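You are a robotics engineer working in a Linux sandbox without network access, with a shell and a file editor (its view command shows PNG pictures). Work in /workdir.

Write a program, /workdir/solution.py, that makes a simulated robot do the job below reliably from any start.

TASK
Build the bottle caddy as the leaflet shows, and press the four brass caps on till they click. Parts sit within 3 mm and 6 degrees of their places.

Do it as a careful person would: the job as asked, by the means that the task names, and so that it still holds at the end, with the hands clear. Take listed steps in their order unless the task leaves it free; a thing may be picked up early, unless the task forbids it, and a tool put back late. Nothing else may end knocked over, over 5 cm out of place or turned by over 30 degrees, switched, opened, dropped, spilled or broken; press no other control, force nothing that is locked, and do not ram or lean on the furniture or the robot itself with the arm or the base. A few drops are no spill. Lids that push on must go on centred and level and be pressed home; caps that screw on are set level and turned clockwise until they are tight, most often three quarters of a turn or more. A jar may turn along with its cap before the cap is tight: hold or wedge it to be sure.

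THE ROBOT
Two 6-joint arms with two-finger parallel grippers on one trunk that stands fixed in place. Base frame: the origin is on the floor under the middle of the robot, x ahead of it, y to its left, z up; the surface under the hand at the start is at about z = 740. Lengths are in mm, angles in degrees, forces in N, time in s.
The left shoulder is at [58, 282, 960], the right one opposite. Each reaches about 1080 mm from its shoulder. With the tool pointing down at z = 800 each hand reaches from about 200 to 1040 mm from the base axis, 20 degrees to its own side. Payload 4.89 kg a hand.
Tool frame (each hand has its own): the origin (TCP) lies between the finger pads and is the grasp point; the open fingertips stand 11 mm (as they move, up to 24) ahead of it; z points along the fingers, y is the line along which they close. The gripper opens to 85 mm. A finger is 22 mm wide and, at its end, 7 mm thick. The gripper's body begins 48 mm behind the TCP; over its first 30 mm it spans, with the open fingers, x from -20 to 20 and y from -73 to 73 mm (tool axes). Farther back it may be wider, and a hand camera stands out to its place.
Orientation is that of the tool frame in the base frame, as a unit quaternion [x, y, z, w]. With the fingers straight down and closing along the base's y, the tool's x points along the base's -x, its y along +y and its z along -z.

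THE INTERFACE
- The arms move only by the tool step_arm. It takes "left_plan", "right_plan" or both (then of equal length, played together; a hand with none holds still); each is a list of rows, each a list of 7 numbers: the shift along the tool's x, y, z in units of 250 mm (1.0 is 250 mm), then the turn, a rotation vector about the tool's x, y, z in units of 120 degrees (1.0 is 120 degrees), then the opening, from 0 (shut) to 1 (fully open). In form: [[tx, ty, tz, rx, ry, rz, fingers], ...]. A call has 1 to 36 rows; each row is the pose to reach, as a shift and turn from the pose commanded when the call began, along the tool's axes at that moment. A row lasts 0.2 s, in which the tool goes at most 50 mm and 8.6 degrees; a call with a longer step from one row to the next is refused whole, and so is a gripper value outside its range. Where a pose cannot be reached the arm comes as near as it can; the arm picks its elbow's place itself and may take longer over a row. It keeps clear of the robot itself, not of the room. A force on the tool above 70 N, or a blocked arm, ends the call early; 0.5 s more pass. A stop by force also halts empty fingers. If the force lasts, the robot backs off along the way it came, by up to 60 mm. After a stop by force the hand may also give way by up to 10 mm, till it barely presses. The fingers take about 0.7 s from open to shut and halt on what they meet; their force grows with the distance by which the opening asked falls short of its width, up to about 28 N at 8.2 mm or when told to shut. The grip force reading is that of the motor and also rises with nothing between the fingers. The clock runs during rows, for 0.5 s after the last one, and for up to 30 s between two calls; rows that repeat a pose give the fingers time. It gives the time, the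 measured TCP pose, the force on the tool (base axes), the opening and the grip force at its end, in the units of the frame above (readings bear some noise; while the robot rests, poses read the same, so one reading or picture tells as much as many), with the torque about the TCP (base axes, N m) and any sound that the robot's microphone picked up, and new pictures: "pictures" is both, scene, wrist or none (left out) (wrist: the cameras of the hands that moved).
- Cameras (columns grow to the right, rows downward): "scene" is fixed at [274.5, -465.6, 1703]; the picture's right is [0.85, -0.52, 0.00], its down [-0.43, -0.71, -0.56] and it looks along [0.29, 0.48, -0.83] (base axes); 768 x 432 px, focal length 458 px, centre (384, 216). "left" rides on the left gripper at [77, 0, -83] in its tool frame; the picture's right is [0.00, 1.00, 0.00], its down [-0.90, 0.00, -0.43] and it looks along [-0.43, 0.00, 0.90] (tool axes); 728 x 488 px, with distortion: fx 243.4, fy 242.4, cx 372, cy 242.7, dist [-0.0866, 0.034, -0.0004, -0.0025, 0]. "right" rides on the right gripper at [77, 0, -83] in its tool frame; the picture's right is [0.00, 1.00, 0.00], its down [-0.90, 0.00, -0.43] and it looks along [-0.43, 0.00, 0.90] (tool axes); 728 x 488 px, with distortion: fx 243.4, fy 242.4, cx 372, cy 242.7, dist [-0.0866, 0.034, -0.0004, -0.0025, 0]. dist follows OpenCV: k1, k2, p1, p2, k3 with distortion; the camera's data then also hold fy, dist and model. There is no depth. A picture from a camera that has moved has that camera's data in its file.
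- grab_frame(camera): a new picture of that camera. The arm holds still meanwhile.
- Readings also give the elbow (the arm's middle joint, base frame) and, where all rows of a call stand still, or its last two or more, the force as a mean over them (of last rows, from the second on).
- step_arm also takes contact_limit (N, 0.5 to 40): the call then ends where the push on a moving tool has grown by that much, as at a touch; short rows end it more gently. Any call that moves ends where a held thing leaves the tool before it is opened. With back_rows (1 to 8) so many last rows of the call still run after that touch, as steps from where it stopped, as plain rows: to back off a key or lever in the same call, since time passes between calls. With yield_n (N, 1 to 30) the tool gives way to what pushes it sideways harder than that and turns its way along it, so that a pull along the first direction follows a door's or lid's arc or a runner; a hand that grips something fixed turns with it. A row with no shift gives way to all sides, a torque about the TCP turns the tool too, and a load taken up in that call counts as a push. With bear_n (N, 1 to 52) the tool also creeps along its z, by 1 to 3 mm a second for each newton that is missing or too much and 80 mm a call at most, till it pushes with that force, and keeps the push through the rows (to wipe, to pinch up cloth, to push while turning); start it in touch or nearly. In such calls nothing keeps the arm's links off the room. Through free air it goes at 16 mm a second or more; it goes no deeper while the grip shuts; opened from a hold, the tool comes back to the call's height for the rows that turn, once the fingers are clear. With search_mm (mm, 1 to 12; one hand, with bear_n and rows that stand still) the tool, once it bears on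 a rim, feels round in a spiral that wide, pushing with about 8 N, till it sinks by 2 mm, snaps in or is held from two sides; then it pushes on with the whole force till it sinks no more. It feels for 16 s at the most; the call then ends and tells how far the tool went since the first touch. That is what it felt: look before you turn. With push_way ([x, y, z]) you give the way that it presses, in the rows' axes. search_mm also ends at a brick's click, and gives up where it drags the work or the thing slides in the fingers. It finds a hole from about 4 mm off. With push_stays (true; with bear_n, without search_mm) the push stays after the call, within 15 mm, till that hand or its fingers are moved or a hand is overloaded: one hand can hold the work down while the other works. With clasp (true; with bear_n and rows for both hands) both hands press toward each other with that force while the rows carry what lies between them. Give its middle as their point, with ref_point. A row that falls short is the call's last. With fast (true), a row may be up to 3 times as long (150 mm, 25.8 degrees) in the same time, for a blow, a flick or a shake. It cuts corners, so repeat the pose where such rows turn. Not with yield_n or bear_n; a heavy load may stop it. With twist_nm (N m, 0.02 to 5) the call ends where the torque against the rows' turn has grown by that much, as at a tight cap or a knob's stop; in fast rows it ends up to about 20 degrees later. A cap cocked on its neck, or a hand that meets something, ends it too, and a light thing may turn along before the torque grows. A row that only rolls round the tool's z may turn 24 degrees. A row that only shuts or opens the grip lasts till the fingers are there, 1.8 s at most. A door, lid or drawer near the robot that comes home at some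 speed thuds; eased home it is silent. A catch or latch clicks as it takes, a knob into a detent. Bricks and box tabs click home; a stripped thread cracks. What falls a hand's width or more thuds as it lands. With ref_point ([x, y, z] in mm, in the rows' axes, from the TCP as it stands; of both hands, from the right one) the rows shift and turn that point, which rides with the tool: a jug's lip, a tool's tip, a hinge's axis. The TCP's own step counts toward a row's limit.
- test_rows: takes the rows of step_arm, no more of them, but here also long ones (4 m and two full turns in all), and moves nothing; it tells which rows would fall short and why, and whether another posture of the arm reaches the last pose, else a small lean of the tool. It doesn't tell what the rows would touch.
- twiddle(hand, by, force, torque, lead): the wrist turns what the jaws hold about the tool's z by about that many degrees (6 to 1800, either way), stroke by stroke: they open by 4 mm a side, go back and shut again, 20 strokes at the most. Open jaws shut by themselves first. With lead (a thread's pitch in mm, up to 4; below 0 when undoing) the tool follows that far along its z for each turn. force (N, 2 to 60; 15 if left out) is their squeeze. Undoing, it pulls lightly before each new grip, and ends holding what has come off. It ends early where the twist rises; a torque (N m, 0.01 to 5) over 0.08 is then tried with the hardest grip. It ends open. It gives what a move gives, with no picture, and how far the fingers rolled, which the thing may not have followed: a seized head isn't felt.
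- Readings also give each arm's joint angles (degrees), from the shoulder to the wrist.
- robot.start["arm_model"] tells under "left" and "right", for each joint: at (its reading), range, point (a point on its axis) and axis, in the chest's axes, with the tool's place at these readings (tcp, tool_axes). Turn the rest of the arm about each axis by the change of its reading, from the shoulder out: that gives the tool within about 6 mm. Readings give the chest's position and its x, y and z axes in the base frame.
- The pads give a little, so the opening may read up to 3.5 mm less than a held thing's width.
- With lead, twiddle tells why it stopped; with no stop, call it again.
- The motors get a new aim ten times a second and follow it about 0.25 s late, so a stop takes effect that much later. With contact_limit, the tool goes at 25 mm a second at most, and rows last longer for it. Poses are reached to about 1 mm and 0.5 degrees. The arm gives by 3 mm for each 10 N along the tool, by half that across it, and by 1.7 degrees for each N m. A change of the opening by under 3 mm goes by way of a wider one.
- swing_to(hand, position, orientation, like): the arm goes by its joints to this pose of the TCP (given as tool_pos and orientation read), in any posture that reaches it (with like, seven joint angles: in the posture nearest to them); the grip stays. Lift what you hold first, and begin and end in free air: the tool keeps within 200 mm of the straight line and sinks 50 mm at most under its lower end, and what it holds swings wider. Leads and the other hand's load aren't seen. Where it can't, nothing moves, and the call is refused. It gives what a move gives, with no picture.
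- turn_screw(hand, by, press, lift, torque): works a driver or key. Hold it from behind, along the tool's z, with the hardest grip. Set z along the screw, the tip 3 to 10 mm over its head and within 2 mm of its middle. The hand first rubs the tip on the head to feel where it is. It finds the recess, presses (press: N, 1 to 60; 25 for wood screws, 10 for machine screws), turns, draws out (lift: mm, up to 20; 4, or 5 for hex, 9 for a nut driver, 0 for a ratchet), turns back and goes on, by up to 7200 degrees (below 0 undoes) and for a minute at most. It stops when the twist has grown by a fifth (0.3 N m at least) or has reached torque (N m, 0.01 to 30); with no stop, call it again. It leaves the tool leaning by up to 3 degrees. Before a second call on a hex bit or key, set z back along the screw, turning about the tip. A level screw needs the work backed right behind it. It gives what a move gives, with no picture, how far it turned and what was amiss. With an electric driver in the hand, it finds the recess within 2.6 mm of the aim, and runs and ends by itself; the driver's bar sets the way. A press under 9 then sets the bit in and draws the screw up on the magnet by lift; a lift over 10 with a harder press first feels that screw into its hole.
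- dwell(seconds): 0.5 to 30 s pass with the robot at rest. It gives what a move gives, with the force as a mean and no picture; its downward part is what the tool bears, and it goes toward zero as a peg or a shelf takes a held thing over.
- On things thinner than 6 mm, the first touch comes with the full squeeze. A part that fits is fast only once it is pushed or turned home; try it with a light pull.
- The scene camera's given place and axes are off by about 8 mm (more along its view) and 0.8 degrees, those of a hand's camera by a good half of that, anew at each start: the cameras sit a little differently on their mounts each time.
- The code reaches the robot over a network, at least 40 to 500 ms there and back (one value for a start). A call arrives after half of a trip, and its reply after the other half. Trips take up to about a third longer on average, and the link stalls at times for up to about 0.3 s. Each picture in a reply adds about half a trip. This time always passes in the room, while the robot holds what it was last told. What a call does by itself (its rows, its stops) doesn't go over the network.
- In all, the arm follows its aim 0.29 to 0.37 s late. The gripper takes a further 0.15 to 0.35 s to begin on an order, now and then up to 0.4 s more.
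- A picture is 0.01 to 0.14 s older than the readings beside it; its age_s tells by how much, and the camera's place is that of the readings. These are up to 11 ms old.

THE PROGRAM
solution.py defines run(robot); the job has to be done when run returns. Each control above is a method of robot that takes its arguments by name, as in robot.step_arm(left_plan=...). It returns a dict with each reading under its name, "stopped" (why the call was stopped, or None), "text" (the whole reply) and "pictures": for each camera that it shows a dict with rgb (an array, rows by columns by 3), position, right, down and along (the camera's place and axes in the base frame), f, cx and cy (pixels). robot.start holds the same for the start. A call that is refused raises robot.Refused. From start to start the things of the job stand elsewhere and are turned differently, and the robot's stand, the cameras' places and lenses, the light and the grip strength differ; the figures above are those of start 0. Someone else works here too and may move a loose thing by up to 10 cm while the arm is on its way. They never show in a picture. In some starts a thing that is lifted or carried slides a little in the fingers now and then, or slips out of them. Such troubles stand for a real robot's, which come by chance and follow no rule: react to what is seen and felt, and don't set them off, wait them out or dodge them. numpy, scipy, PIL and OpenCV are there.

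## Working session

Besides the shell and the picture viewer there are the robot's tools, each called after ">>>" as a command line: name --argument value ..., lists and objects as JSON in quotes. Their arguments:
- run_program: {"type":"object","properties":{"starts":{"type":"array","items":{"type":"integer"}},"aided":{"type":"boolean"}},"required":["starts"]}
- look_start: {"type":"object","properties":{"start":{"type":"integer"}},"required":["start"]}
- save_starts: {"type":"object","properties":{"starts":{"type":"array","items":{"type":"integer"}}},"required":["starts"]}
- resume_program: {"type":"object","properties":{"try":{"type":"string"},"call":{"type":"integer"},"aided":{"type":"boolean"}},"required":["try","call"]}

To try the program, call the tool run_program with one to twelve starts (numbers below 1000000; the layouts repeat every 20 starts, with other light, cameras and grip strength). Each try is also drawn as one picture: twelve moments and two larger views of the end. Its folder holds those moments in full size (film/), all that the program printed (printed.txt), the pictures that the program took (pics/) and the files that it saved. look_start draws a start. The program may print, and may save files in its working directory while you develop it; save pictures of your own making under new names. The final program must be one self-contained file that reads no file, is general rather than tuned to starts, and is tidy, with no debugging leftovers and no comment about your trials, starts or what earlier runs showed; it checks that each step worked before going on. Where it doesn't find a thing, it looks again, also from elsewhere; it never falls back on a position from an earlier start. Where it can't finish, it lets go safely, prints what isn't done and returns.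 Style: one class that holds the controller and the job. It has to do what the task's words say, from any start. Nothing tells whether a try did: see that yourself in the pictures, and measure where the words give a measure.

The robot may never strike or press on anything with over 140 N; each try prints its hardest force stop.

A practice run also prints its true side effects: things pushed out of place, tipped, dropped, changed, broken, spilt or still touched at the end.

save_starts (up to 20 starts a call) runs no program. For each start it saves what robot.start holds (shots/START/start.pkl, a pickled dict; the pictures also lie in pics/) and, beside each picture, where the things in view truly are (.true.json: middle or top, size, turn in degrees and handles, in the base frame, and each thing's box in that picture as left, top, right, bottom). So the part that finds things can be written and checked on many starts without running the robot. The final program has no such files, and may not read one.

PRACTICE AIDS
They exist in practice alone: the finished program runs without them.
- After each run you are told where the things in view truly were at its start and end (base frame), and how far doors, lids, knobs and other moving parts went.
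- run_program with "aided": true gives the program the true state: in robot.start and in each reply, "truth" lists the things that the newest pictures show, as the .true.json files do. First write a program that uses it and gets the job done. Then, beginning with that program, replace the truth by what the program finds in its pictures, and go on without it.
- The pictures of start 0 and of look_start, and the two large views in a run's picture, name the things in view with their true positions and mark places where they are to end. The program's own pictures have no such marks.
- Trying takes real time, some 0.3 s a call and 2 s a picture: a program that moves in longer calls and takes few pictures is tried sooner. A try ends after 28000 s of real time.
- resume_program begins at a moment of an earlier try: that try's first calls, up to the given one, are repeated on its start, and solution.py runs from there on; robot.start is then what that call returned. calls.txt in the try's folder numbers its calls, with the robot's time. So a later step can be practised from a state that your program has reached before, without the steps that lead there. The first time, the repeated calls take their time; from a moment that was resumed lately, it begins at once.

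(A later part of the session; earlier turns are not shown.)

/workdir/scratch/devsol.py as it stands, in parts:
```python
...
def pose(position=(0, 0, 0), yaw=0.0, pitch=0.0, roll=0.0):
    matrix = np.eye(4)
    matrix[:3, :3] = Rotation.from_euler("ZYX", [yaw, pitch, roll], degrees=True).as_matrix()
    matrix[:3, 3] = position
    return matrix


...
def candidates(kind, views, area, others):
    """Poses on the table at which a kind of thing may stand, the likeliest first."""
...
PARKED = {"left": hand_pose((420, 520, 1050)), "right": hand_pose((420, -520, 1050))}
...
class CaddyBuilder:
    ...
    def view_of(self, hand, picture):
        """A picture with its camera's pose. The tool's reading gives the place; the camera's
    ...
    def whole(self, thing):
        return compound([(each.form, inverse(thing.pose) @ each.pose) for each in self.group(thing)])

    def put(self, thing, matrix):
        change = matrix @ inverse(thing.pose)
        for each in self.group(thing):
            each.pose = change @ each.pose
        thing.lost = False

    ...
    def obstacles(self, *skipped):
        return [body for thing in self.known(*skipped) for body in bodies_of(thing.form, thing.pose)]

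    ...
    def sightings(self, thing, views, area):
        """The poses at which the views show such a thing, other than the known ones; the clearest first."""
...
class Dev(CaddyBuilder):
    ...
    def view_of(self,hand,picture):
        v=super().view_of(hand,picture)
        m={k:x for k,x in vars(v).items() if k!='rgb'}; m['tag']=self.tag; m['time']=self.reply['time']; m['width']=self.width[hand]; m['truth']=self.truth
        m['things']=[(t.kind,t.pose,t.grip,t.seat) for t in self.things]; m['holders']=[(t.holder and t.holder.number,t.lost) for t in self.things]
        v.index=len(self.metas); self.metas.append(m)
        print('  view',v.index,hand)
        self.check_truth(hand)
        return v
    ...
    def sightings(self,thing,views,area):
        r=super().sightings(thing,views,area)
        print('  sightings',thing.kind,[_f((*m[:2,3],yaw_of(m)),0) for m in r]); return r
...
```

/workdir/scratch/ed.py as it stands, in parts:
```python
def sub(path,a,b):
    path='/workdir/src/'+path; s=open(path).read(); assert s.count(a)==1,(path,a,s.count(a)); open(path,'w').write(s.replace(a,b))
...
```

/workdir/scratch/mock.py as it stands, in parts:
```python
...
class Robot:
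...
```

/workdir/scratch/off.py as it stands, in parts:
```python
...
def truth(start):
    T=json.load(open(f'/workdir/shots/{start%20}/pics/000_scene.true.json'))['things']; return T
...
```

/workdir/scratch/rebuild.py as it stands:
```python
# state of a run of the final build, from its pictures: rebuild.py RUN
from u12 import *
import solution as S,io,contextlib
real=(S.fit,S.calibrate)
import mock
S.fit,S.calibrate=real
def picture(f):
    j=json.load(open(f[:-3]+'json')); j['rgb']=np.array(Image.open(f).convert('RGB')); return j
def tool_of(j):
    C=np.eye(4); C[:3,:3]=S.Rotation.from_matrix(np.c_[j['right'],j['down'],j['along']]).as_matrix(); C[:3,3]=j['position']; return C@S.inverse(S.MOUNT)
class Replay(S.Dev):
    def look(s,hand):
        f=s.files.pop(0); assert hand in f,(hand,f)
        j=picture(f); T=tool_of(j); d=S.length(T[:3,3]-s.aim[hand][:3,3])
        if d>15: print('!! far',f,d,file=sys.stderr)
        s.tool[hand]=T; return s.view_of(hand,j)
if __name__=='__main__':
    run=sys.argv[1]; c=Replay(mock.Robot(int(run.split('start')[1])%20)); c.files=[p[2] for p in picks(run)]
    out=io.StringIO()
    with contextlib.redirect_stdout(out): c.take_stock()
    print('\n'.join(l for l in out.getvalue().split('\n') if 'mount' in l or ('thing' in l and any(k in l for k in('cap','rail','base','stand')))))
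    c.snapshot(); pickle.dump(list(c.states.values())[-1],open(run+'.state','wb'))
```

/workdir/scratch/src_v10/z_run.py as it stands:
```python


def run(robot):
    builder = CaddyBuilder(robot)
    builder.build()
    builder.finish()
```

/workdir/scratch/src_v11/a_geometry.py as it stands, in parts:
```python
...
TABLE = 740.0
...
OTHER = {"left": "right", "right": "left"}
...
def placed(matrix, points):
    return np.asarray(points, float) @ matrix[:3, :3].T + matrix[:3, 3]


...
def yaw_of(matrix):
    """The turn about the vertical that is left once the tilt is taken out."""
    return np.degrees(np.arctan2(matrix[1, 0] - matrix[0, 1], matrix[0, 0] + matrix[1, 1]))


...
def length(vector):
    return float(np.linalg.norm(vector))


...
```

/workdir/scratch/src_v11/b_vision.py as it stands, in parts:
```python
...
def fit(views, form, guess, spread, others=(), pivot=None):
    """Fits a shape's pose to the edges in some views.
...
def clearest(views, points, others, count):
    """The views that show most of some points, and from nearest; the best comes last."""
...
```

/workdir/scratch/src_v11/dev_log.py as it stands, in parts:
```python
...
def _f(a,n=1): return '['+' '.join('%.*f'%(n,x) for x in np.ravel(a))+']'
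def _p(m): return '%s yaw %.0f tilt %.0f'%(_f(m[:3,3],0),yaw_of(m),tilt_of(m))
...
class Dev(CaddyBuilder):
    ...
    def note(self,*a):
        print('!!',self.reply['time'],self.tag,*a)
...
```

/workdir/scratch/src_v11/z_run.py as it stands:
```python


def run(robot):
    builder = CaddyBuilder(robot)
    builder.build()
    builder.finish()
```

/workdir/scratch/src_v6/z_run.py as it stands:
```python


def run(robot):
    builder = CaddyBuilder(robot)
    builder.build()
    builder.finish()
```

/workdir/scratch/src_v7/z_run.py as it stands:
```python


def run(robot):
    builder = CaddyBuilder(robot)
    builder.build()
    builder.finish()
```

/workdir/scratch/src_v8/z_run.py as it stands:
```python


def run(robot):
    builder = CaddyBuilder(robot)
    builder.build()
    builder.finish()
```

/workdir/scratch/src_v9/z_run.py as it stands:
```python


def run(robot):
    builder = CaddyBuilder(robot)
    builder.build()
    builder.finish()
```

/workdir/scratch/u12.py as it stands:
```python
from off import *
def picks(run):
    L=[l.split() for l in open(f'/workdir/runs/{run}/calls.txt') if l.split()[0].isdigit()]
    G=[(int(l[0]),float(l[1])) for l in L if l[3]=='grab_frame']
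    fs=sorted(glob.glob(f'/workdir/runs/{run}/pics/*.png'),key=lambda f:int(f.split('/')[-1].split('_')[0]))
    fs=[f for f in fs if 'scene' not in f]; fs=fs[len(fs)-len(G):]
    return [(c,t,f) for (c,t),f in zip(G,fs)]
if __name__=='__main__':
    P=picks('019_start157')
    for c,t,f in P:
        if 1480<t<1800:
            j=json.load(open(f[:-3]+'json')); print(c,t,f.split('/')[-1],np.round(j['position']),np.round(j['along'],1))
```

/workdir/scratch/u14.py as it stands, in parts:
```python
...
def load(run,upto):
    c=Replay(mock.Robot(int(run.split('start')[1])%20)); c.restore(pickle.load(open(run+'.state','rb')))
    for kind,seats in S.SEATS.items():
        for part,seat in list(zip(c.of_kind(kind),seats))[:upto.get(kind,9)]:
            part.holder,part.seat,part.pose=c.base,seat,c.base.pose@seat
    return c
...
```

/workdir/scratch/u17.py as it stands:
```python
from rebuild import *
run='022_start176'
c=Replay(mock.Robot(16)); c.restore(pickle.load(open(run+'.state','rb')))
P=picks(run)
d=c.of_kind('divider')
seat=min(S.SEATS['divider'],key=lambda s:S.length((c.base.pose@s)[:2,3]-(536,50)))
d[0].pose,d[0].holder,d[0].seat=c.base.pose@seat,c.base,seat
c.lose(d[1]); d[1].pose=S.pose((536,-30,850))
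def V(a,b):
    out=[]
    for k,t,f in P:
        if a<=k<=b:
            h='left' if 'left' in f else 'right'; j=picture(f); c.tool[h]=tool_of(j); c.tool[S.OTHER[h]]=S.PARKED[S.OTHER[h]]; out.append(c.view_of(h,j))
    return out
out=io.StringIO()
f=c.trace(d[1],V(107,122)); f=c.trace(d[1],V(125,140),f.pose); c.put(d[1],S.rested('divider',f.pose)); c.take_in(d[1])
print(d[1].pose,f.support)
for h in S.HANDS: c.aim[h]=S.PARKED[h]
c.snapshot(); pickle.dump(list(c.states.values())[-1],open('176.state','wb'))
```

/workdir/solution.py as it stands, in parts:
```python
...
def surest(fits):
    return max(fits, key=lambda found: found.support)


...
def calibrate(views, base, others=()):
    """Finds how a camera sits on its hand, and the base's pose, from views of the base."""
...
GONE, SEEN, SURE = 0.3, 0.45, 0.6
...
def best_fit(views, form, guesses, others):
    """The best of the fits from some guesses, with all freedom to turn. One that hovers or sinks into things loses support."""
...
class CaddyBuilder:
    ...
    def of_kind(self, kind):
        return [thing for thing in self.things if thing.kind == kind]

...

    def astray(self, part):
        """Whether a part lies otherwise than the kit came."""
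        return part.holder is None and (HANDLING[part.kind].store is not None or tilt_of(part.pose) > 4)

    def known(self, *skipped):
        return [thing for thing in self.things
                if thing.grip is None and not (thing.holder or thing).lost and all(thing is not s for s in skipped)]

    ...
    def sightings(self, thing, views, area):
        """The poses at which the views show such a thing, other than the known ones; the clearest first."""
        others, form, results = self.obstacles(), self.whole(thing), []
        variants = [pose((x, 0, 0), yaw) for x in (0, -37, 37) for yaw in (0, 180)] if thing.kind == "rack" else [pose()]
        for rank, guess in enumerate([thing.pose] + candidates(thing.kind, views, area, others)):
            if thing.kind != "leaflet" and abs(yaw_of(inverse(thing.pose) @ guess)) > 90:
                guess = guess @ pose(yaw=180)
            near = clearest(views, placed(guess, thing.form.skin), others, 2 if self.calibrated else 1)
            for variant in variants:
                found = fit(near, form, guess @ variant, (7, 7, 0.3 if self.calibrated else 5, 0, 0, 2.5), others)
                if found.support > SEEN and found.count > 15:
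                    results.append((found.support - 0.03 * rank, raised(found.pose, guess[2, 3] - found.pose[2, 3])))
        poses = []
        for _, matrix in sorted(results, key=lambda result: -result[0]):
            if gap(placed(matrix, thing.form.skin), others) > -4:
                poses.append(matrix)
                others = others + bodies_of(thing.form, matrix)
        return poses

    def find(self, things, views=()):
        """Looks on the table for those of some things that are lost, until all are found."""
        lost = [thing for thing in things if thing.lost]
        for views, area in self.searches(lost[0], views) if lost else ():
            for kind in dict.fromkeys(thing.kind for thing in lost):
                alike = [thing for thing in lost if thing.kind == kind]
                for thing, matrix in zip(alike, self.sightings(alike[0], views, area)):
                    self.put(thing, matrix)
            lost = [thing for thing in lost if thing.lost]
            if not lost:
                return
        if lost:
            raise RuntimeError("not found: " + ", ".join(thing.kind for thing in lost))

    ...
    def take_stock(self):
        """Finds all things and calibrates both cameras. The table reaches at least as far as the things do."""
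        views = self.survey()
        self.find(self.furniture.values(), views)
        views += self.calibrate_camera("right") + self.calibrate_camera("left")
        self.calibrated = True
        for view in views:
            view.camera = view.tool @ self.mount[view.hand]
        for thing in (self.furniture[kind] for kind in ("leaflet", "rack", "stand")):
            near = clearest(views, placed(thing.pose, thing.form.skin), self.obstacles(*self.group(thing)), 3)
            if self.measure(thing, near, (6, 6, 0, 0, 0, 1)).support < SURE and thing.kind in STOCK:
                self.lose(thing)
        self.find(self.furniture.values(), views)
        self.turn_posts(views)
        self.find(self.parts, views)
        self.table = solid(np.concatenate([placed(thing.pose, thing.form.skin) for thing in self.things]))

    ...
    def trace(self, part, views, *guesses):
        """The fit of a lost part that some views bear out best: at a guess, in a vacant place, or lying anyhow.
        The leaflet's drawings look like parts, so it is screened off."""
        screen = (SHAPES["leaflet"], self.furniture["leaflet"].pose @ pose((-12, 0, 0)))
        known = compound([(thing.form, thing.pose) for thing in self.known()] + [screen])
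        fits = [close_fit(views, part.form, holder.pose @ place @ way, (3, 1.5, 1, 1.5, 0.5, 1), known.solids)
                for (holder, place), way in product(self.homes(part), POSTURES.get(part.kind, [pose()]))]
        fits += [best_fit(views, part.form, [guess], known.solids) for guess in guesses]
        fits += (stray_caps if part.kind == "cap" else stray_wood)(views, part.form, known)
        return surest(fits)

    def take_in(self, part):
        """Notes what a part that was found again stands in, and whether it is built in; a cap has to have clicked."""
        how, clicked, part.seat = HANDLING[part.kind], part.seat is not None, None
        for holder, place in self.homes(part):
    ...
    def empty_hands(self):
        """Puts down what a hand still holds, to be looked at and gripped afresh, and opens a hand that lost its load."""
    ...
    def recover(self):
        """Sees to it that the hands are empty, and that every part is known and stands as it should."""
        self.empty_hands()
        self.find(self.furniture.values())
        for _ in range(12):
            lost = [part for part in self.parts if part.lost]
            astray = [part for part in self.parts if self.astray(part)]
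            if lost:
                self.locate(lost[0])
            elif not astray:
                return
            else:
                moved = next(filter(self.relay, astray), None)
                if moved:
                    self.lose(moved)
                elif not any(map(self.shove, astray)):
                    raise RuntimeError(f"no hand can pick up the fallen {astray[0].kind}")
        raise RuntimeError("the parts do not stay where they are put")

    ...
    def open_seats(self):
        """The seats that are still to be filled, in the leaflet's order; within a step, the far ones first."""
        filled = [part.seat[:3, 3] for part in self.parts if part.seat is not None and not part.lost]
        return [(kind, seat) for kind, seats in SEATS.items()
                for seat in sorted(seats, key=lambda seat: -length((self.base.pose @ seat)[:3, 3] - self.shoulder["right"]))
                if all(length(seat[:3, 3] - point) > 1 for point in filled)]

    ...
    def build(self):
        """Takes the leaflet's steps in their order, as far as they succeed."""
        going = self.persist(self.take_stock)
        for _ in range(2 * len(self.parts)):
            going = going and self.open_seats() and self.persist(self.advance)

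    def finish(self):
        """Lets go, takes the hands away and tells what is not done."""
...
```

View /workdir/scratch/a.png

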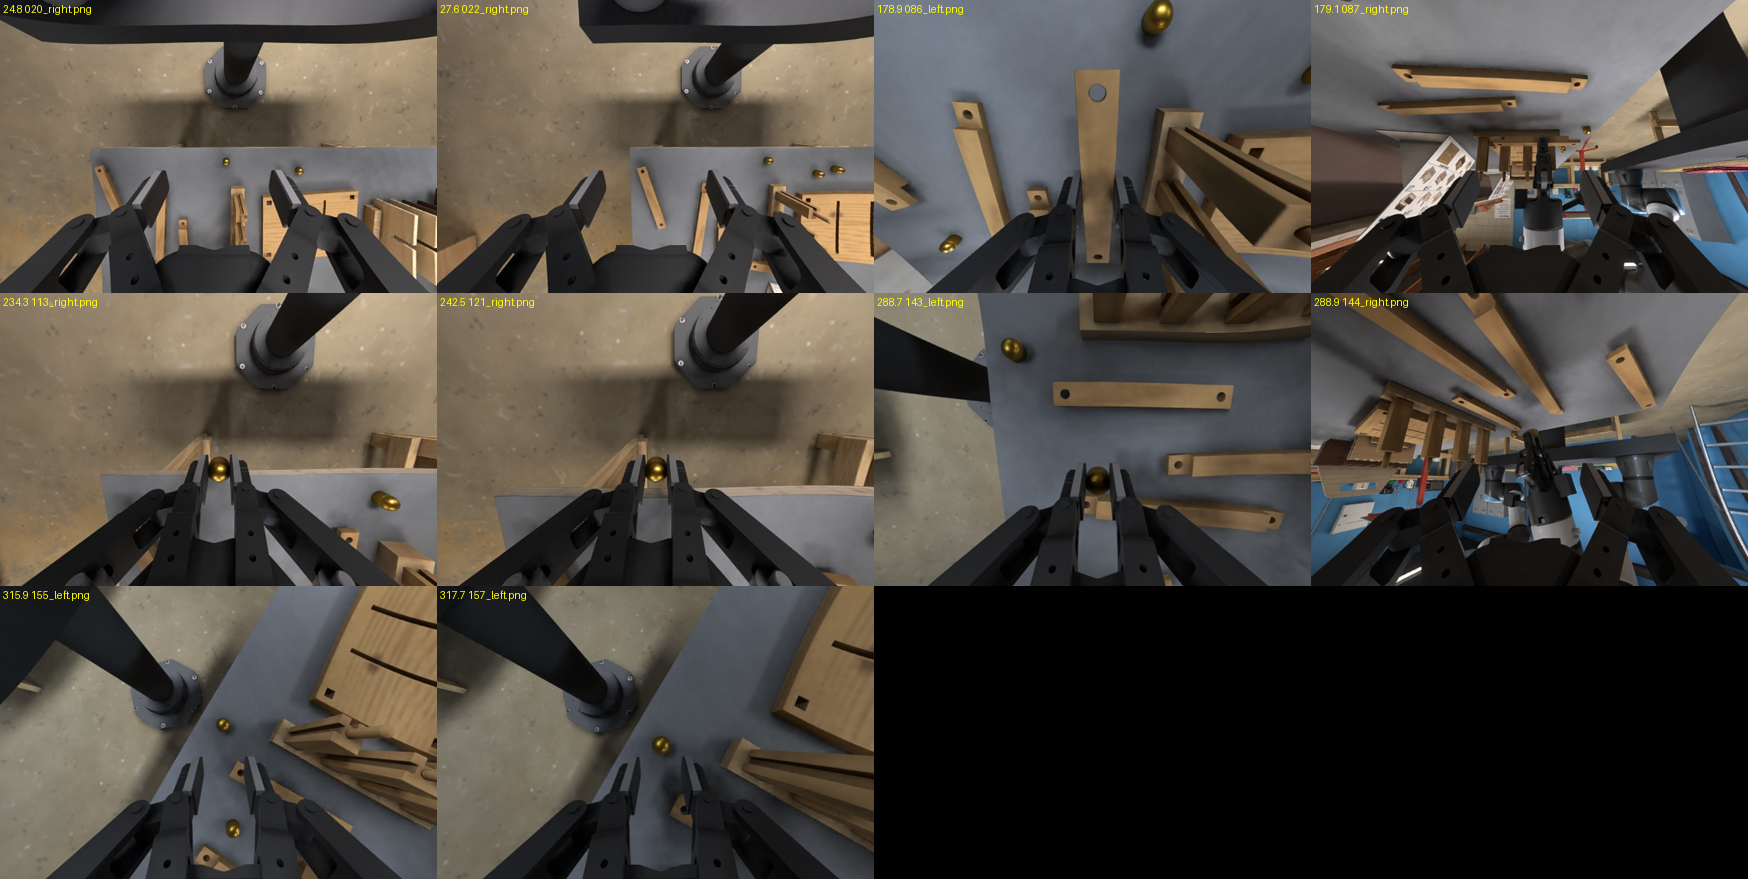

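```bash
cd /workdir/scratch && export OMP_NUM_THREADS=1 && cat > u23.py <<'E'
from rebuild import *
run='024_start173'; P=picks(run)
c=Replay(mock.Robot(13)); V=[]
out=io.StringIO()
with contextlib.redirect_stdout(out):
    for k,t,f in P:
        if t<125:
            h='left' if 'left' in f else 'right'; j=picture(f); c.tool[h]=tool_of(j); c.tool[S.OTHER[h]]=S.PARKED[S.OTHER[h]]; V.append(c.view_of(h,j))
print(len(V),[(k,t) for k,t,f in P if t<160])
for kind in ('leaflet','base','rack','stand'):
    th=c.furniture[kind]; L=c.sightings(th,V[:8],S.WORK_AREA)
    for m in L[:3]:
        near=S.clearest(V[:8],S.placed(m,th.form.skin),c.obstacles(),1); f=S.fit(near,c.whole(th),m,(3,3,3,0,0,1),c.obstacles()); print('   ',kind,m[:3,3],round(S.yaw_of(m)),f.support,f.count)
    if L: c.put(th,L[0])
E
timeout 60 python3 u23.py; sed -n '/^def encloses/,/^def /p;/^def solid/,/^def /p' ../src/a_geometry.py; sed -n '/^def candidates/,/^def /p' ../src/b_vision.py
```

```text
25 [(3, 5.6), (5, 8.4), (7, 11.5), (9, 14.2), (12, 19.0), (14, 21.9), (16, 24.8), (18, 27.6), (20, 57.5), (22, 59.9), (24, 62.4), (26, 68.1), (28, 70.4), (31, 77.0), (33, 79.3), (35, 83.2), (38, 92.9), (40, 95.4), (42, 97.8), (44, 100.1), (46, 103.8), (48, 106.1), (51, 112.7), (53, 115.0), (55, 118.8), (59, 158.9)]
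  sightings leaflet []
  sightings base ['[669 155 -87]', '[669 155 93]', '[669 155 -87]']
    base [668.65 155.39 760.  ] -87 0.9806402195217515 511.1752207871516
    base [668.64 155.39 760.  ] 93 0.9806402123048742 511.1747695647746
    base [668.65 155.43 760.  ] -87 0.9806354601424615 511.17433838053125
  sightings rack ['[665 456 90]']
    rack [664.67 456.46 740.  ] 90 0.8752514016369083 1299.5708939342778
  sightings stand ['[658 -53 0]']
    stand [657.84 -53.23 740.  ] 0 0.8193215993003152 505.3400129713781
def solid(corners):
    """A convex body, as its corners and the planes of its faces."""
    hull = ConvexHull(corners)
    return SimpleNamespace(corners=corners[hull.vertices], planes=np.unique(hull.equations.round(4), axis=0),
                           triangles=corners[hull.simplices])


def skin(solids, spacing):
def encloses(body, points):
    return (points @ body.planes[:, :3].T + body.planes[:, 3]).max() < 0


def hidden(eye, points, bodies, margin):
def candidates(kind, views, area, others):
    """Poses on the table at which a kind of thing may stand, the likeliest first."""
    if kind == "leaflet":
        places = rectangles(white_map(views, area, TABLE + 8), area, (420, 16), 4)
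        return [pose((x, y, TABLE), yaw - 90) @ pose((-8, 0, 0)) for x, y, yaw in places]
    if kind == "cap":
        places = discs(tint_map(views, area, TABLE + 9, others, 1), area, CAP_RADIUS, 7)
    else:
        size = np.ptp(SHAPES[kind].skin, axis=0)
        places = rectangles(tint_map(views, area, TABLE + size[2] / 2, others), area, size[:2], 6)
    return [pose((x, y, TABLE - SHAPES[kind].skin[:, 2].min()), yaw) for x, y, yaw in places]
```

```bash
cd /workdir/scratch && export OMP_NUM_THREADS=1 && cat > u24.py <<'E'
from rebuild import *
def leaf(run):
    P=picks(run); n=int(run.split('start')[1])%20; c=Replay(mock.Robot(n)); V=[]
    with contextlib.redirect_stdout(io.StringIO()):
        for k,t,f in P[:8]:
            h='left' if 'left' in f else 'right'; j=picture(f); c.tool[h]=tool_of(j); c.tool[S.OTHER[h]]=S.PARKED[S.OTHER[h]]; V.append(c.view_of(h,j))
    th=c.furniture['leaflet']; x,y,_=[t for t in truth(n) if 'handle' in t['name']][0]['centre']; row=[]
    for g in [th.pose]+S.candidates('leaflet',V,S.WORK_AREA,[]):
        near=S.clearest(V,S.placed(g,th.form.skin),[],1); f=S.fit(near,th.form,g,(7,7,5,0,0,2.5),[])
        row.append('(%d,%d,%d) s%.2f n%d'%(*f.pose[:2,3],S.yaw_of(f.pose),f.support,f.count))
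    print(run[-3:],'true',(round(x+245),round(y-532)),row,'next view at',P[8][1],P[8][2][-9:],flush=True)
for r in sys.argv[1:]: leaf(r)
E
(timeout 50 python3 u24.py 024_start173 024_start161 024_start165 024_start167 024_start169 > o0.txt 2>&1 & timeout 50 python3 u24.py 024_start170 024_start172 024_start178 024_start196 024_start195 > o1.txt 2>&1; wait); cat o0.txt o1.txt | grep -v -i 'warn\|nanmedian'
```

```text
173 true (905, 35) ['(16,0,-1) s0.32 n105', '(893,117,-12) s0.21 n78', '(910,134,-12) s0.22 n125', '(888,97,-12) s0.21 n85', '(262,19,-4) s0.03 n312'] next view at 57.5 right.png
161 true (855, -115) ['(7,0,2) s0.23 n105', '(605,644,-89) s0.35 n68', '(915,14,-4) s0.37 n100', '(587,640,-89) s0.36 n66', '(840,9,6) s0.69 n149'] next view at 57.0 _left.png
165 true (755, -65) ['(12,0,0) s0.57 n105', '(878,378,-41) s0.50 n160', '(878,363,-37) s0.06 n118', '(851,259,-18) s0.22 n182', '(870,-35,0) s0.36 n85'] next view at 56.5 right.png
167 true (855, -115) ['(14,0,1) s0.22 n105', '(590,646,-90) s0.34 n68', '(861,-7,4) s0.32 n128', '(605,640,-90) s0.31 n66', '(861,8,4) s0.89 n128'] next view at 67.4 _left.png
169 true (805, -115) ['(9,0,0) s0.19 n105', '(531,657,-90) s0.08 n271', '(794,65,0) s1.00 n204', '(866,-44,0) s0.44 n85', '(794,101,0) s0.59 n194'] next view at 56.6 right.png
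170 true (805, -15) ['(10,0,0) s0.10 n105', '(825,186,-4) s1.00 n159', '(935,281,-5) s0.28 n98', '(829,199,-4) s0.66 n158', '(873,261,-23) s0.33 n107'] next view at 63.7 right.png
172 true (855, 35) ['(11,0,1) s0.20 n105', '(852,251,-7) s1.00 n140', '(860,281,-7) s0.49 n129', '(931,314,-2) s0.17 n99', '(856,243,-6) s0.94 n138'] next view at 61.8 right.png
178 true (755, -65) ['(6,0,0) s0.55 n105', '(752,39,2) s1.00 n240', '(861,-81,22) s0.23 n115', '(879,-5,-13) s0.54 n107', '(866,373,-43) s0.15 n165'] next view at 63.2 right.png
196 true (855, -115) ['(6,0,2) s0.21 n105', '(923,-131,-3) s0.43 n111', '(899,-48,5) s0.32 n103', '(892,42,-20) s0.52 n112', '(562,604,88) s0.23 n268'] next view at 63.5 right.png
195 true (755, -65) ['(20,0,0) s0.54 n105', '(706,61,6) s1.00 n240', '(792,285,-18) s0.19 n224', '(853,21,-39) s0.20 n115', '(862,356,-49) s0.24 n194'] next view at 56.7 right.png
```

```bash
cd /workdir/scratch && export OMP_NUM_THREADS=1 && python3 - <<'E'
from ed import *
sub(J,'''        for rank, guess in enumerate([thing.pose] + candidates(thing.kind, views, area, others)):
''','''        guesses = [thing.pose] if self.was_seen(thing) else []
        for rank, guess in enumerate(guesses + candidates(thing.kind, views, area, others)):
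''')
sub(J,"if found.support > SEEN and found.count > 15:",'if found.support > (SURE if thing.kind == "leaflet" else SEEN) and found.count > 15:')
sub(J,'''        """Looks on the table for those of some things that are lost, until all are found."""
''','''        """Looks on the table for those of some things that are lost, until all are found.
        The leaflet is only something to keep clear of, so the job can go on without it."""
''')
sub(J,'''        if lost:
            raise RuntimeError("not found: "''','''        if any(thing.kind != "leaflet" for thing in lost):
            raise RuntimeError("not found: "''')
sub(J,'''        for thing in (self.furniture[kind] for kind in ("leaflet", "rack", "stand")):
''','''        for thing in filter(self.was_seen, (self.furniture[kind] for kind in ("leaflet", "rack", "stand"))):
''')
sub(J,"thing.form.skin) for thing in self.things]))","thing.form.skin) for thing in self.known()]))")
sub(J,'''        self.empty_hands()
        self.find(self.furniture.values())
''','''        self.empty_hands()
        self.find(filter(self.was_seen, self.furniture.values()))
''')
sub(C,'''    def astray(self, part):''','''    def was_seen(self, thing):
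        """Whether a thing has been given a place on the table."""
        return thing.pose[2, 3] > TABLE - 50

    def astray(self, part):''')
sub(J,'''        The leaflet's drawings look like parts, so it is screened off."""''','''        The leaflet's drawings look like parts, so it is screened off, and a known part is not taken for the lost one."""''')
sub(J,'''(views, part.form, known)
        return surest(fits)
''','''(views, part.form, known)
        for found, other in product(fits, self.known()):
            if other.form is part.form and length(placed(found.pose - other.pose, part.form.middle)) < 12:
                found.support = 0
        return surest(fits)
''')
E
sed -n '/^def placed/,/^def /p' ../src/a_geometry.py; grep -n -A3 '^def surest' ../src/*.py
cd .. && sh build.sh dev_log.py && cp solution.py scratch/dev/solution.py && cd scratch && cat > u25.py <<'E'
from mock import *
class N(M):
    def sightings(s,thing,views,area): return [] if thing.kind=='leaflet' else super().sightings(thing,views,area)
r=Robot(13); c=N(r); out=io.StringIO()
with contextlib.redirect_stdout(out): c.build(); c.finish()
print(out.getvalue().strip().split('\n')[-1],c.troubles,c.table.corners.min(0),[l[:130] for l in out.getvalue().split('\n') if l.startswith('!!')])
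E
(timeout 70 python3 u25.py > o0.txt 2>&1 & timeout 70 python3 mock.py 3 > o1.txt 2>&1; wait); cat o0.txt o1.txt | grep -v -i 'warn\|nanmedian' | cut -c1-1200
cat > stop.py <<'E'

_T0=_time.time()
class Short(Dev):
    def read(self,reply):
        if _time.time()-_T0>1000: raise SystemExit
        super().read(reply)
    def take_stock(self):
        super().take_stock(); self.note('table',_f(self.table.corners.min(0),0),'leaflet',_p(self.furniture['leaflet'].pose),self.furniture['leaflet'].lost)
    def install(self,kind,seat): raise SystemExit
Dev=Short
_run=run
def run(robot):
    robot.start=dict(robot.start); robot.start.update(robot.dwell(seconds=0.5))
    robot.start.setdefault('arm_model',ARM); _run(robot)
E
python3 -c "
import pickle,numpy as np
a=pickle.load(open('/workdir/shots/13/start.pkl','rb'))['arm_model']
print('ARM=',{h:{'point':[[float(x) for x in a[h]['point'][0]]]} for h in ('left','right')})" >> stop.py; tail -1 stop.py; cd .. && sh build.sh dev_log.py ../scratch/stop.py; head -4 runs/024_start173/calls.txt
```

```text
def placed(matrix, points):
    return np.asarray(points, float) @ matrix[:3, :3].T + matrix[:3, 3]


def shifted(matrix, shift):
../src/b_vision.py:157:def surest(fits):
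../src/b_vision.py-158-    return max(fits, key=lambda found: found.support)
../src/b_vision.py-159-
../src/b_vision.py-160-
The caddy is built and all four caps clicked. 0 [ 381.99 -475.12  740.  ] ['!! 28.1 survey survey (-60, 70)', '!! 55.1 survey survey (50, -80)', '!! 83.9 survey survey (0, 0)', '!! 175.2 cal survey (-60, 70)', '!! 202.4 cal survey (50, -80)', '!! 231.2 cal survey (0, 0)', '!! 258.6 cal relay short rail early limit inf 3s left [32 -0 26] z[0.0 0.0 -1.0] t24 o38 c2.3 to [485 125 740] yaw 90 tilt 0 c4.1', '!! 554.7 long side relay long side  limit inf 10s left [-101 0 82] z[0.5 0.0 -0.9] t6 o20 c22.5 to [660 345 750] yaw 180 tilt 0 c2']
3 31s cpu sim 827 161 The cadd 1 ['long side relay long side limit inf 7s left [-101 0 82] z[0.5 0.0 -0.9] t6 o20 c22.0 to [560 195 750] yaw 180 tilt 0 c25.8']
ARM= {'left': {'point': [[60.0, 420.0, 0.0]]}, 'right': {'point': [[60.0, -420.0, 0.0]]}}
1 3.0 s step_arm
2 5.4 s step_arm
3 5.6 s grab_frame
4 8.3 s step_arm
```

```bash
cd /workdir/scratch && export OMP_NUM_THREADS=1 && cat > u26.py <<'E'
from rebuild import *
run='024_start173'; P=picks(run); c=Replay(mock.Robot(13))
def V(a,b):
    out=[]
    for k,t,f in P:
        if a<=k<=b:
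            h='left' if 'left' in f else 'right'; j=picture(f); c.tool[h]=tool_of(j); c.tool[S.OTHER[h]]=S.PARKED[S.OTHER[h]]; out.append(c.view_of(h,j))
    return out
with contextlib.redirect_stdout(io.StringIO()):
    c.put(c.base,S.pose((662,155,760),-88)); c.put(c.furniture['rack'],S.pose((660,456,740),90)); c.put(c.furniture['stand'],S.pose((660,-50,740)))
    for h,(a,b) in (('right',(20,35)),('left',(38,55))):
        f=S.calibrate(V(a,b),c.base.pose,c.obstacles(c.base)); c.mount[h]=f.mount
    c.base.pose=f.pose
    for kind,seat in c.open_seats()[:-1]:
        p=next(p for p in c.of_kind(kind) if p.seat is None); p.pose,p.holder,p.seat,p.lost=c.base.pose@seat,c.base,seat,False
    cap=c.of_kind('cap')[-1]; views=V(928,943)
print([p.pose[:3,3] for p in c.of_kind('cap')])
for name,guess in (('on the fitted cap',S.pose((737,276,868))),):
    print('raw fit',name,S.best_fit(views,cap.form,[guess],c.obstacles(c.of_kind('cap')[0])).support)
    f=c.trace(cap,views,guess); print('trace',f.pose[:3,3],f.support)
E
(timeout 200 python3 u26.py > o2.txt 2>&1 &); sleep 1; tail -22 ../solution.py | head -8
```

```text
        robot.start=dict(robot.start); robot.start.update(robot.dwell(seconds=0.5)); robot.start.setdefault('arm_model',{h:{'point':[[60,s*420,0]]} for h,s in (('left',1),('right',-1))})
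    c=Dev(robot)
    if 'STATE' in globals(): c.restore(zlib.decompress(base64.b64decode(STATE)))
    try: globals().get('HOOK',lambda c:0)(c); c.build(); c.finish()
    except SystemExit: print('!! WATCHDOG')
    except Exception: print('!!',_tb.format_exc())
    finally: c.save()
```

>>> resume_program --try "024_start173" --call 1 --aided false

```text
start 173: the program ran to its end; ended at 298 s after 136 calls; force stops 0; side effects: none; picture: runs/025_start173/film.png
truly, at the start (base frame, mm): caddy base middle [662.0, 155.0, 750.0], turned -88.0 degrees; corner post middle [570.0, -50.0, 811.0], turned 90.0 degrees; corner post middle [630.0, -50.0, 811.0], turned 90.0 degrees; corner post middle [690.0, -50.0, 811.0], turned 90.0 degrees; corner post middle [750.0, -50.0, 811.0], turned 90.0 degrees; slotted divider middle [660.0, 345.0, 789.0], turned 0.0 degrees; short side middle [660.0, 419.0, 794.0], turned 0.0 degrees; long side middle [660.0, 493.0, 794.0], turned 0.0 degrees; slotted divider middle [660.0, 382.0, 789.0], turned 0.0 degrees; short side middle [660.0, 456.0, 794.0], turned 0.0 degrees; long side middle [660.0, 530.0, 794.0], turned 0.0 degrees; handle board middle [660.0, 567.0, 850.0], turned 0.0 degrees; long rail middle [772.0, -198.0, 748.0], turned -178.0 degrees; short rail middle [811.0, -19.0, 748.0], turned 78.0 degrees; long rail middle [665.0, -264.0, 748.0], turned -5.0 degrees; short rail middle [577.0, -400.0, 748.0], turned 18.0 degrees
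truly, at the end (base frame, mm): caddy base middle [662.0, 155.0, 750.0], turned -88.0 degrees; corner post middle [570.0, -50.0, 811.0], turned 90.0 degrees; corner post middle [630.0, -50.0, 811.0], turned 90.0 degrees; corner post middle [690.0, -50.0, 811.0], turned 90.0 degrees; corner post middle [750.0, -50.0, 811.0], turned 90.0 degrees; slotted divider middle [660.0, 345.0, 789.0], turned 0.0 degrees; short side middle [660.0, 419.0, 794.0], turned 0.0 degrees; long side middle [660.0, 493.0, 794.0], turned 0.0 degrees; slotted divider middle [660.0, 382.0, 789.0], turned 0.0 degrees; short side middle [660.0, 456.0, 794.0], turned 0.0 degrees; long side middle [660.0, 530.0, 794.0], turned 0.0 degrees; handle board middle [660.0, 567.0, 850.0], turned 0.0 degrees; long rail middle [772.0, -198.0, 748.0], turned -178.0 degrees; short rail middle [611.0, -126.0, 748.0], turned 180.0 degrees; long rail middle [665.0, -264.0, 748.0], turned -5.0 degrees; short rail middle [577.0, -400.0, 748.0], turned 18.0 degrees
.0] w 84.5    
  view 47 right
  view 48 left
  grip 1 0 0 d [0.0 0.0 0.2 -0.0 0.0 0.0] n 21 sup 0.65
  grip 4 0.0 0 d [0.1 0.0 0.3 -0.0 -0.1 -0.0] n 19 sup 0.17
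  grip 4 12.0 0 d [1.5 -0.0 1.2 0.0 -2.4 0.0] n 20 sup 0.16
  INSERT cap
    r 287.7 2 [509.7 23.5 770.5] yaw 0.2 d [-0.5 -1.5 0.7] F [0.4 -0.2 -0.4] w 19.6 rel [1.4 -0.4 3.7 0.1 0.2 0.2]   
    r 288.9 2 [509.7 24.4 770.2] yaw 0.2 d [-0.7 -1.5 0.9] F [-0.8 1.5 -0.8] w 19.6 rel [0.5 -0.5 3.4 -0.0 0.2 0.2]   
    r 290.2 3 [509.7 24.4 770.2] yaw 0.2 d [-0.7 -1.5 0.9] F [-0.0 -0.1 -0.2] w 19.6 rel [0.5 -0.5 3.4 -0.0 0.2 0.2]   
    r 291.9 9 [511.2 23.9 767.1] yaw 0.2 d [0.8 -2.0 6.2] F [0.1 0.7 0.9] w 19.6 rel [1.0 1.0 0.3 -0.0 0.2 0.2] CONTACT  4
  INSERTED 6
    r 294.3 6 [511.2 23.9 767.1] yaw -0.3 d [0.0 0.0 0.0] F [0.0 0.1 -0.1] w 23.4    
    r 295.8 2 [511.2 23.9 767.1] yaw -0.3 d [0.0 0.0 0.0] F [0.1 -0.1 0.0] w 34.5    
    r 297.6 5 [511.4 23.9 837.1] yaw -0.3 d [0.2 0.3 0.0] F [-1.1 -0.1 0.1] w 34.5    
!! WATCHDOG
============================================================================================================================================================================================================================================================================================================================================================================================================================================================================================================================================================================================================================================================================================================================================================================================================================================================================================================================================================================================================================================================================================================================================================================================================================================================================================================================================================================================================================================================================================================================================================
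```

```bash
cd /workdir && grep '!!\|sightings leaf\|thing .* cap' runs/025_start173/printed.txt | cut -c1-190; grep -v -i 'warn\|nanmedian' scratch/o2.txt | cut -c1-250; sh build.sh z_run.py
```

```text
!! 4.2 survey SWUNG right [419 -518 1050] yaw 0 tilt 0
  sightings leaflet []
!! 28.7 survey survey (-60, 70)
  sightings leaflet []
!! 77.5 survey survey (50, -80)
  sightings leaflet ['[931 232 -12]']
  thing 19 cap [515.1 69.2 740.0 -0.0]
  thing 20 cap [753.3 -361.4 740.0 0.0]
  thing 21 cap [502.6 118.5 740.0 -0.0]
  thing 22 cap [476.2 -79.7 740.0 -0.0]
!! 177.4 cal table [466 -439 740] leaflet [931 232 740] yaw -12 tilt 0 False
!! 177.4 cal relay short rail early limit inf 2s left [11 0 25] z[0.0 0.0 -1.0] t24 o38 c20.8 to [610 -125 740] yaw 180 tilt 0 c29.1
!! 249.3 cal relay cap early limit 28 3s right [0 0 26] z[0.0 0.0 -1.0] t20 o34 c1.6 to [510 25 740] yaw -90 tilt 0 c2.8
!! WATCHDOG
[array([736.95, 275.42, 865.51]), array([577.1 , 268.56, 865.51]), array([746.99,  41.64, 865.51]), array([0., 0., 0.])]
raw fit on the fitted cap 0.8381168071803472
!! 0.0  trace cap 22 views 17+8 [752 23 867] yaw 142 tilt 99 sup 0.22 n 66 8s 
trace [752.1   22.96 866.57] 0.2234661188346372
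```

View /workdir/runs/025_start173/film.png

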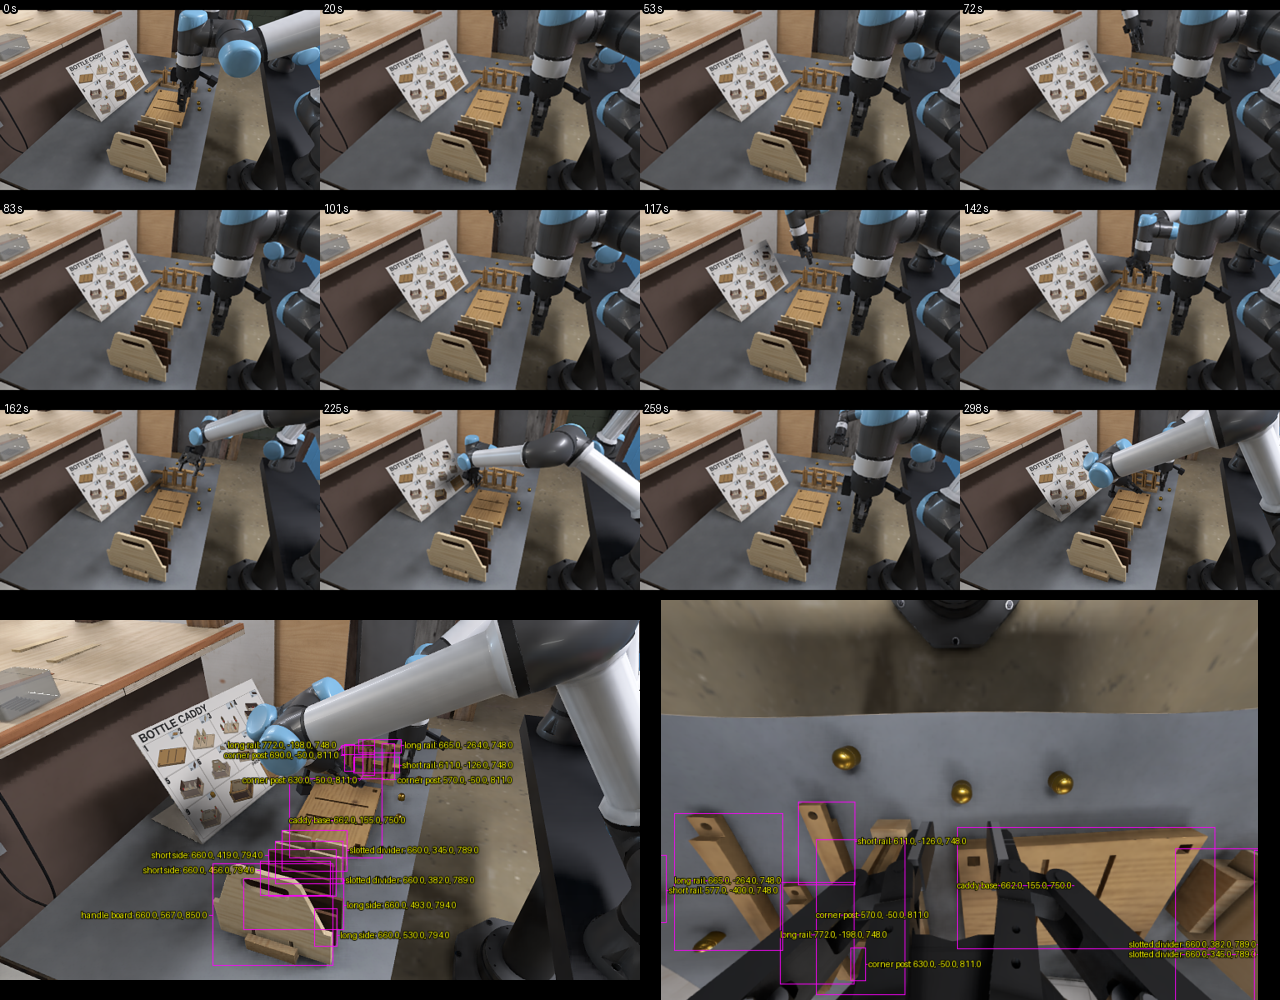

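```bash
cd /workdir && export OMP_NUM_THREADS=1 && cp solution.py scratch/final_v12.py && rm -rf scratch/src_v12 && cp -r src scratch/src_v12 && sed -i 's/_T0>1000/_T0>420/; s/    def install(self,kind,seat): raise SystemExit/    def make_room(self): raise SystemExit/' scratch/stop.py && sh build.sh dev_log.py ../scratch/stop.py && cd scratch && ( (python3 u17.py | tail -4; timeout 420 python3 mock.py 0 1 2 4 5 6 7 8 10 11) > m1.txt 2>&1 &)
```

```text
(no output)
```

>>> resume_program --try "024_start165" --call 1 --aided false

```text
start 165: the program ran to its end; ended at 138 s after 75 calls; force stops 0; side effects: none; picture: runs/026_start165/film.png
truly, at the start (base frame, mm): caddy base middle [602.0, 48.0, 750.0], turned -74.0 degrees; corner post middle [420.0, -150.0, 811.0], turned 90.0 degrees; corner post middle [480.0, -150.0, 811.0], turned 90.0 degrees; corner post middle [540.0, -150.0, 811.0], turned 90.0 degrees; corner post middle [600.0, -150.0, 811.0], turned 90.0 degrees; slotted divider middle [510.0, 245.0, 789.0], turned 0.0 degrees; short side middle [510.0, 319.0, 794.0], turned 0.0 degrees; long side middle [510.0, 393.0, 794.0], turned 0.0 degrees; slotted divider middle [510.0, 282.0, 789.0], turned 0.0 degrees; short side middle [510.0, 356.0, 794.0], turned 0.0 degrees; long side middle [510.0, 430.0, 794.0], turned 0.0 degrees; handle board middle [510.0, 467.0, 850.0], turned 0.0 degrees; long rail middle [596.0, -317.0, 748.0], turned -179.0 degrees; short rail middle [448.0, -475.0, 748.0], turned 27.0 degrees; long rail middle [534.0, -382.0, 748.0], turned 0.0 degrees; short rail middle [431.0, -235.0, 748.0], turned -7.0 degrees
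truly, at the end (base frame, mm): caddy base middle [602.0, 48.0, 750.0], turned -74.0 degrees; corner post middle [420.0, -150.0, 811.0], turned 90.0 degrees; corner post middle [480.0, -150.0, 811.0], turned 90.0 degrees; corner post middle [540.0, -150.0, 811.0], turned 90.0 degrees; corner post middle [600.0, -150.0, 811.0], turned 90.0 degrees; slotted divider middle [510.0, 245.0, 789.0], turned 0.0 degrees; short side middle [510.0, 319.0, 794.0], turned 0.0 degrees; long side middle [510.0, 393.0, 794.0], turned 0.0 degrees; slotted divider middle [510.0, 282.0, 789.0], turned 0.0 degrees; short side middle [510.0, 356.0, 794.0], turned 0.0 degrees; long side middle [510.0, 430.0, 794.0], turned 0.0 degrees; handle board middle [510.0, 467.0, 850.0], turned 0.0 degrees; long rail middle [596.0, -317.0, 748.0], turned -179.0 degrees; short rail middle [448.0, -475.0, 748.0], turned 27.0 degrees; long rail middle [534.0, -382.0, 748.0], turned 0.0 degrees; short rail middle [431.0, -235.0, 748.0], turned -7.0 degrees
hing 2 rack [510.1 356.3 740.0 90.0]
  thing 3 stand [509.8 -149.9 740.0 0.0]
  thing 4 divider [510.1 245.3 750.0 180.0]
  thing 5 divider [510.1 282.3 750.0 180.0]
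  thing 6 short side [510.1 319.3 750.0 180.0]
  thing 7 short side [510.1 356.3 750.0 180.0]
  thing 8 long side [510.2 393.3 750.0 180.0]
  thing 9 long side [510.2 430.3 750.0 180.0]
  thing 10 handle [510.2 467.3 750.0 180.0]
  thing 11 post [419.8 -149.9 760.0 90.0]
  thing 12 post [479.8 -149.9 760.0 90.0]
  thing 13 post [539.8 -149.9 760.0 90.0]
  thing 14 post [599.8 -149.8 760.0 90.0]
  thing 15 long rail [533.3 -381.6 740.0 0.4]
  thing 16 long rail [595.8 -317.4 740.0 1.2]
  thing 17 short rail [447.3 -474.4 740.0 26.6]
  thing 18 short rail [430.9 -234.7 740.0 -7.0]
  thing 19 cap [321.2 -369.8 740.0 0.0]
  thing 20 cap [328.8 -425.2 740.0 -0.0]
  thing 21 cap [698.9 -465.0 740.0 0.0]
  thing 22 cap [586.2 -191.2 740.0 0.0]
!! 137.7 cal table [311 -526 740] leaflet [786 82 740] yaw 3 tilt 0 False
!! WATCHDOG
============================================================================================================================================================================================================================================================================================================================================================================================================================================================================================================================================================================================================================================================================================================================================================================================================================================================================================================================================================================================================================================================================================================================================================================================================================================================================================================================================================================================================================================================================================================================================================
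```

>>> resume_program --try "024_start196" --call 1 --aided false

```text
start 196: the program ran to its end; ended at 134 s after 57 calls; force stops 0; side effects: none; picture: runs/027_start196/film.png
truly, at the start (base frame, mm): caddy base middle [537.0, 5.0, 750.0], turned -89.0 degrees; corner post middle [520.0, -200.0, 811.0], turned 90.0 degrees; corner post middle [580.0, -200.0, 811.0], turned 90.0 degrees; corner post middle [640.0, -200.0, 811.0], turned 90.0 degrees; corner post middle [700.0, -200.0, 811.0], turned 90.0 degrees; slotted divider middle [610.0, 195.0, 789.0], turned 0.0 degrees; short side middle [610.0, 269.0, 794.0], turned 0.0 degrees; long side middle [610.0, 343.0, 794.0], turned 0.0 degrees; slotted divider middle [610.0, 232.0, 789.0], turned 0.0 degrees; short side middle [610.0, 306.0, 794.0], turned 0.0 degrees; long side middle [610.0, 380.0, 794.0], turned 0.0 degrees; handle board middle [610.0, 417.0, 850.0], turned 0.0 degrees; long rail middle [613.0, -380.0, 748.0], turned -4.0 degrees; short rail middle [599.0, -252.0, 748.0], turned 4.0 degrees; long rail middle [607.0, -446.0, 748.0], turned -8.0 degrees; short rail middle [580.0, -316.0, 748.0], turned -10.0 degrees
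truly, at the end (base frame, mm): caddy base middle [537.0, 5.0, 750.0], turned -89.0 degrees; corner post middle [520.0, -200.0, 811.0], turned 90.0 degrees; corner post middle [580.0, -200.0, 811.0], turned 90.0 degrees; corner post middle [640.0, -200.0, 811.0], turned 90.0 degrees; corner post middle [700.0, -200.0, 811.0], turned 90.0 degrees; slotted divider middle [610.0, 195.0, 789.0], turned 0.0 degrees; short side middle [610.0, 269.0, 794.0], turned 0.0 degrees; long side middle [610.0, 343.0, 794.0], turned 0.0 degrees; slotted divider middle [610.0, 232.0, 789.0], turned 0.0 degrees; short side middle [610.0, 306.0, 794.0], turned 0.0 degrees; long side middle [610.0, 380.0, 794.0], turned 0.0 degrees; handle board middle [610.0, 417.0, 850.0], turned 0.0 degrees; long rail middle [613.0, -380.0, 748.0], turned -4.0 degrees; short rail middle [599.0, -252.0, 748.0], turned 4.0 degrees; long rail middle [607.0, -446.0, 748.0], turned -8.0 degrees; short rail middle [580.0, -316.0, 748.0], turned -10.0 degrees
2 rack [610.2 305.8 740.0 89.9]
  thing 3 stand [609.6 -199.8 740.0 0.1]
  thing 4 divider [610.1 194.8 750.0 179.9]
  thing 5 divider [610.1 231.8 750.0 179.9]
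  thing 6 short side [610.2 268.8 750.0 179.9]
  thing 7 short side [610.2 305.8 750.0 179.9]
  thing 8 long side [610.2 342.8 750.0 179.9]
  thing 9 long side [610.3 379.8 750.0 179.9]
  thing 10 handle [610.3 416.8 750.0 179.9]
  thing 11 post [519.6 -200.0 760.0 90.1]
  thing 12 post [579.6 -199.9 760.0 90.1]
  thing 13 post [639.6 -199.8 760.0 90.1]
  thing 14 post [699.6 -199.6 760.0 90.1]
  thing 15 long rail [612.3 -379.9 740.0 -3.9]
  thing 16 long rail [607.2 -445.6 740.0 -7.8]
  thing 17 short rail [598.7 -252.7 740.0 4.4]
  thing 18 short rail [579.9 -316.1 740.0 -9.5]
  thing 19 cap [512.1 -548.8 740.0 -0.0]
  thing 20 cap [422.3 -493.3 740.0 0.0]
  thing 21 cap [585.5 -524.4 740.0 0.0]
  thing 22 cap [406.5 -249.0 740.0 -0.0]
!! 133.4 cal table [396 -559 740] leaflet [824 -113 740] yaw -4 tilt 0 False
!! WATCHDOG
============================================================================================================================================================================================================================================================================================================================================================================================================================================================================================================================================================================================================================================================================================================================================================================================================================================================================================================================================================================================================================================================================================================================================================================================================================================================================================================================================================================================================================================================================================================================================================
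```

```bash
cd /workdir && cp scratch/final_v12.py solution.py && grep -h '!!\|sightings leaf' runs/026*/printed.txt runs/027*/printed.txt | cut -c1-170; grep -v -i 'warn\|nanmedian' scratch/m1.txt | cut -c1-70
```

```text
!! 3.7 survey SWUNG right [419 -519 1049] yaw 0 tilt 0
  sightings leaflet []
!! 25.8 survey survey (-60, 70)
  sightings leaflet ['[786 82 3]']
!! 137.7 cal table [311 -526 740] leaflet [786 82 740] yaw 3 tilt 0 False
!! WATCHDOG
!! 3.9 survey SWUNG right [420 -520 1049] yaw 0 tilt 0
  sightings leaflet ['[824 -113 -4]']
!! 133.4 cal table [396 -559 740] leaflet [824 -113 740] yaw -4 tilt 0 False
!! WATCHDOG
[[  1.     0.     0.02 537.22]
 [  0.02   0.    -1.   -18.08]
 [ -0.     1.    -0.   761.72]
 [  0.     0.     0.     1.  ]] 0.7989887239547895
0 27s cpu sim 831 161 The cadd 0 ['long side relay long side limit inf
1 34s cpu sim 859 165 The cadd 0 ['cal relay cap early limit inf 3s ri
2 25s cpu sim 840 160 The cadd 6 ['long side relay long side limit inf
4 20s cpu sim 845 160 The cadd 6 ['long side relay long side limit inf
5 22s cpu sim 820 161 The cadd 1 ['long side relay long side limit inf
6 27s cpu sim 906 168 The cadd 3 ['cal relay cap early limit inf 3s ri
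7 25s cpu sim 862 165 The cadd 1 ['cal relay cap early limit inf 2s ri
8 22s cpu sim 825 160 The cadd 4 ['long side relay long side limit inf
10 27s cpu sim 851 164 The cadd 6 ['cal relay cap early limit inf 4s l
11 30s cpu sim 821 161 The cadd 1 ['long side relay long side limit in
```

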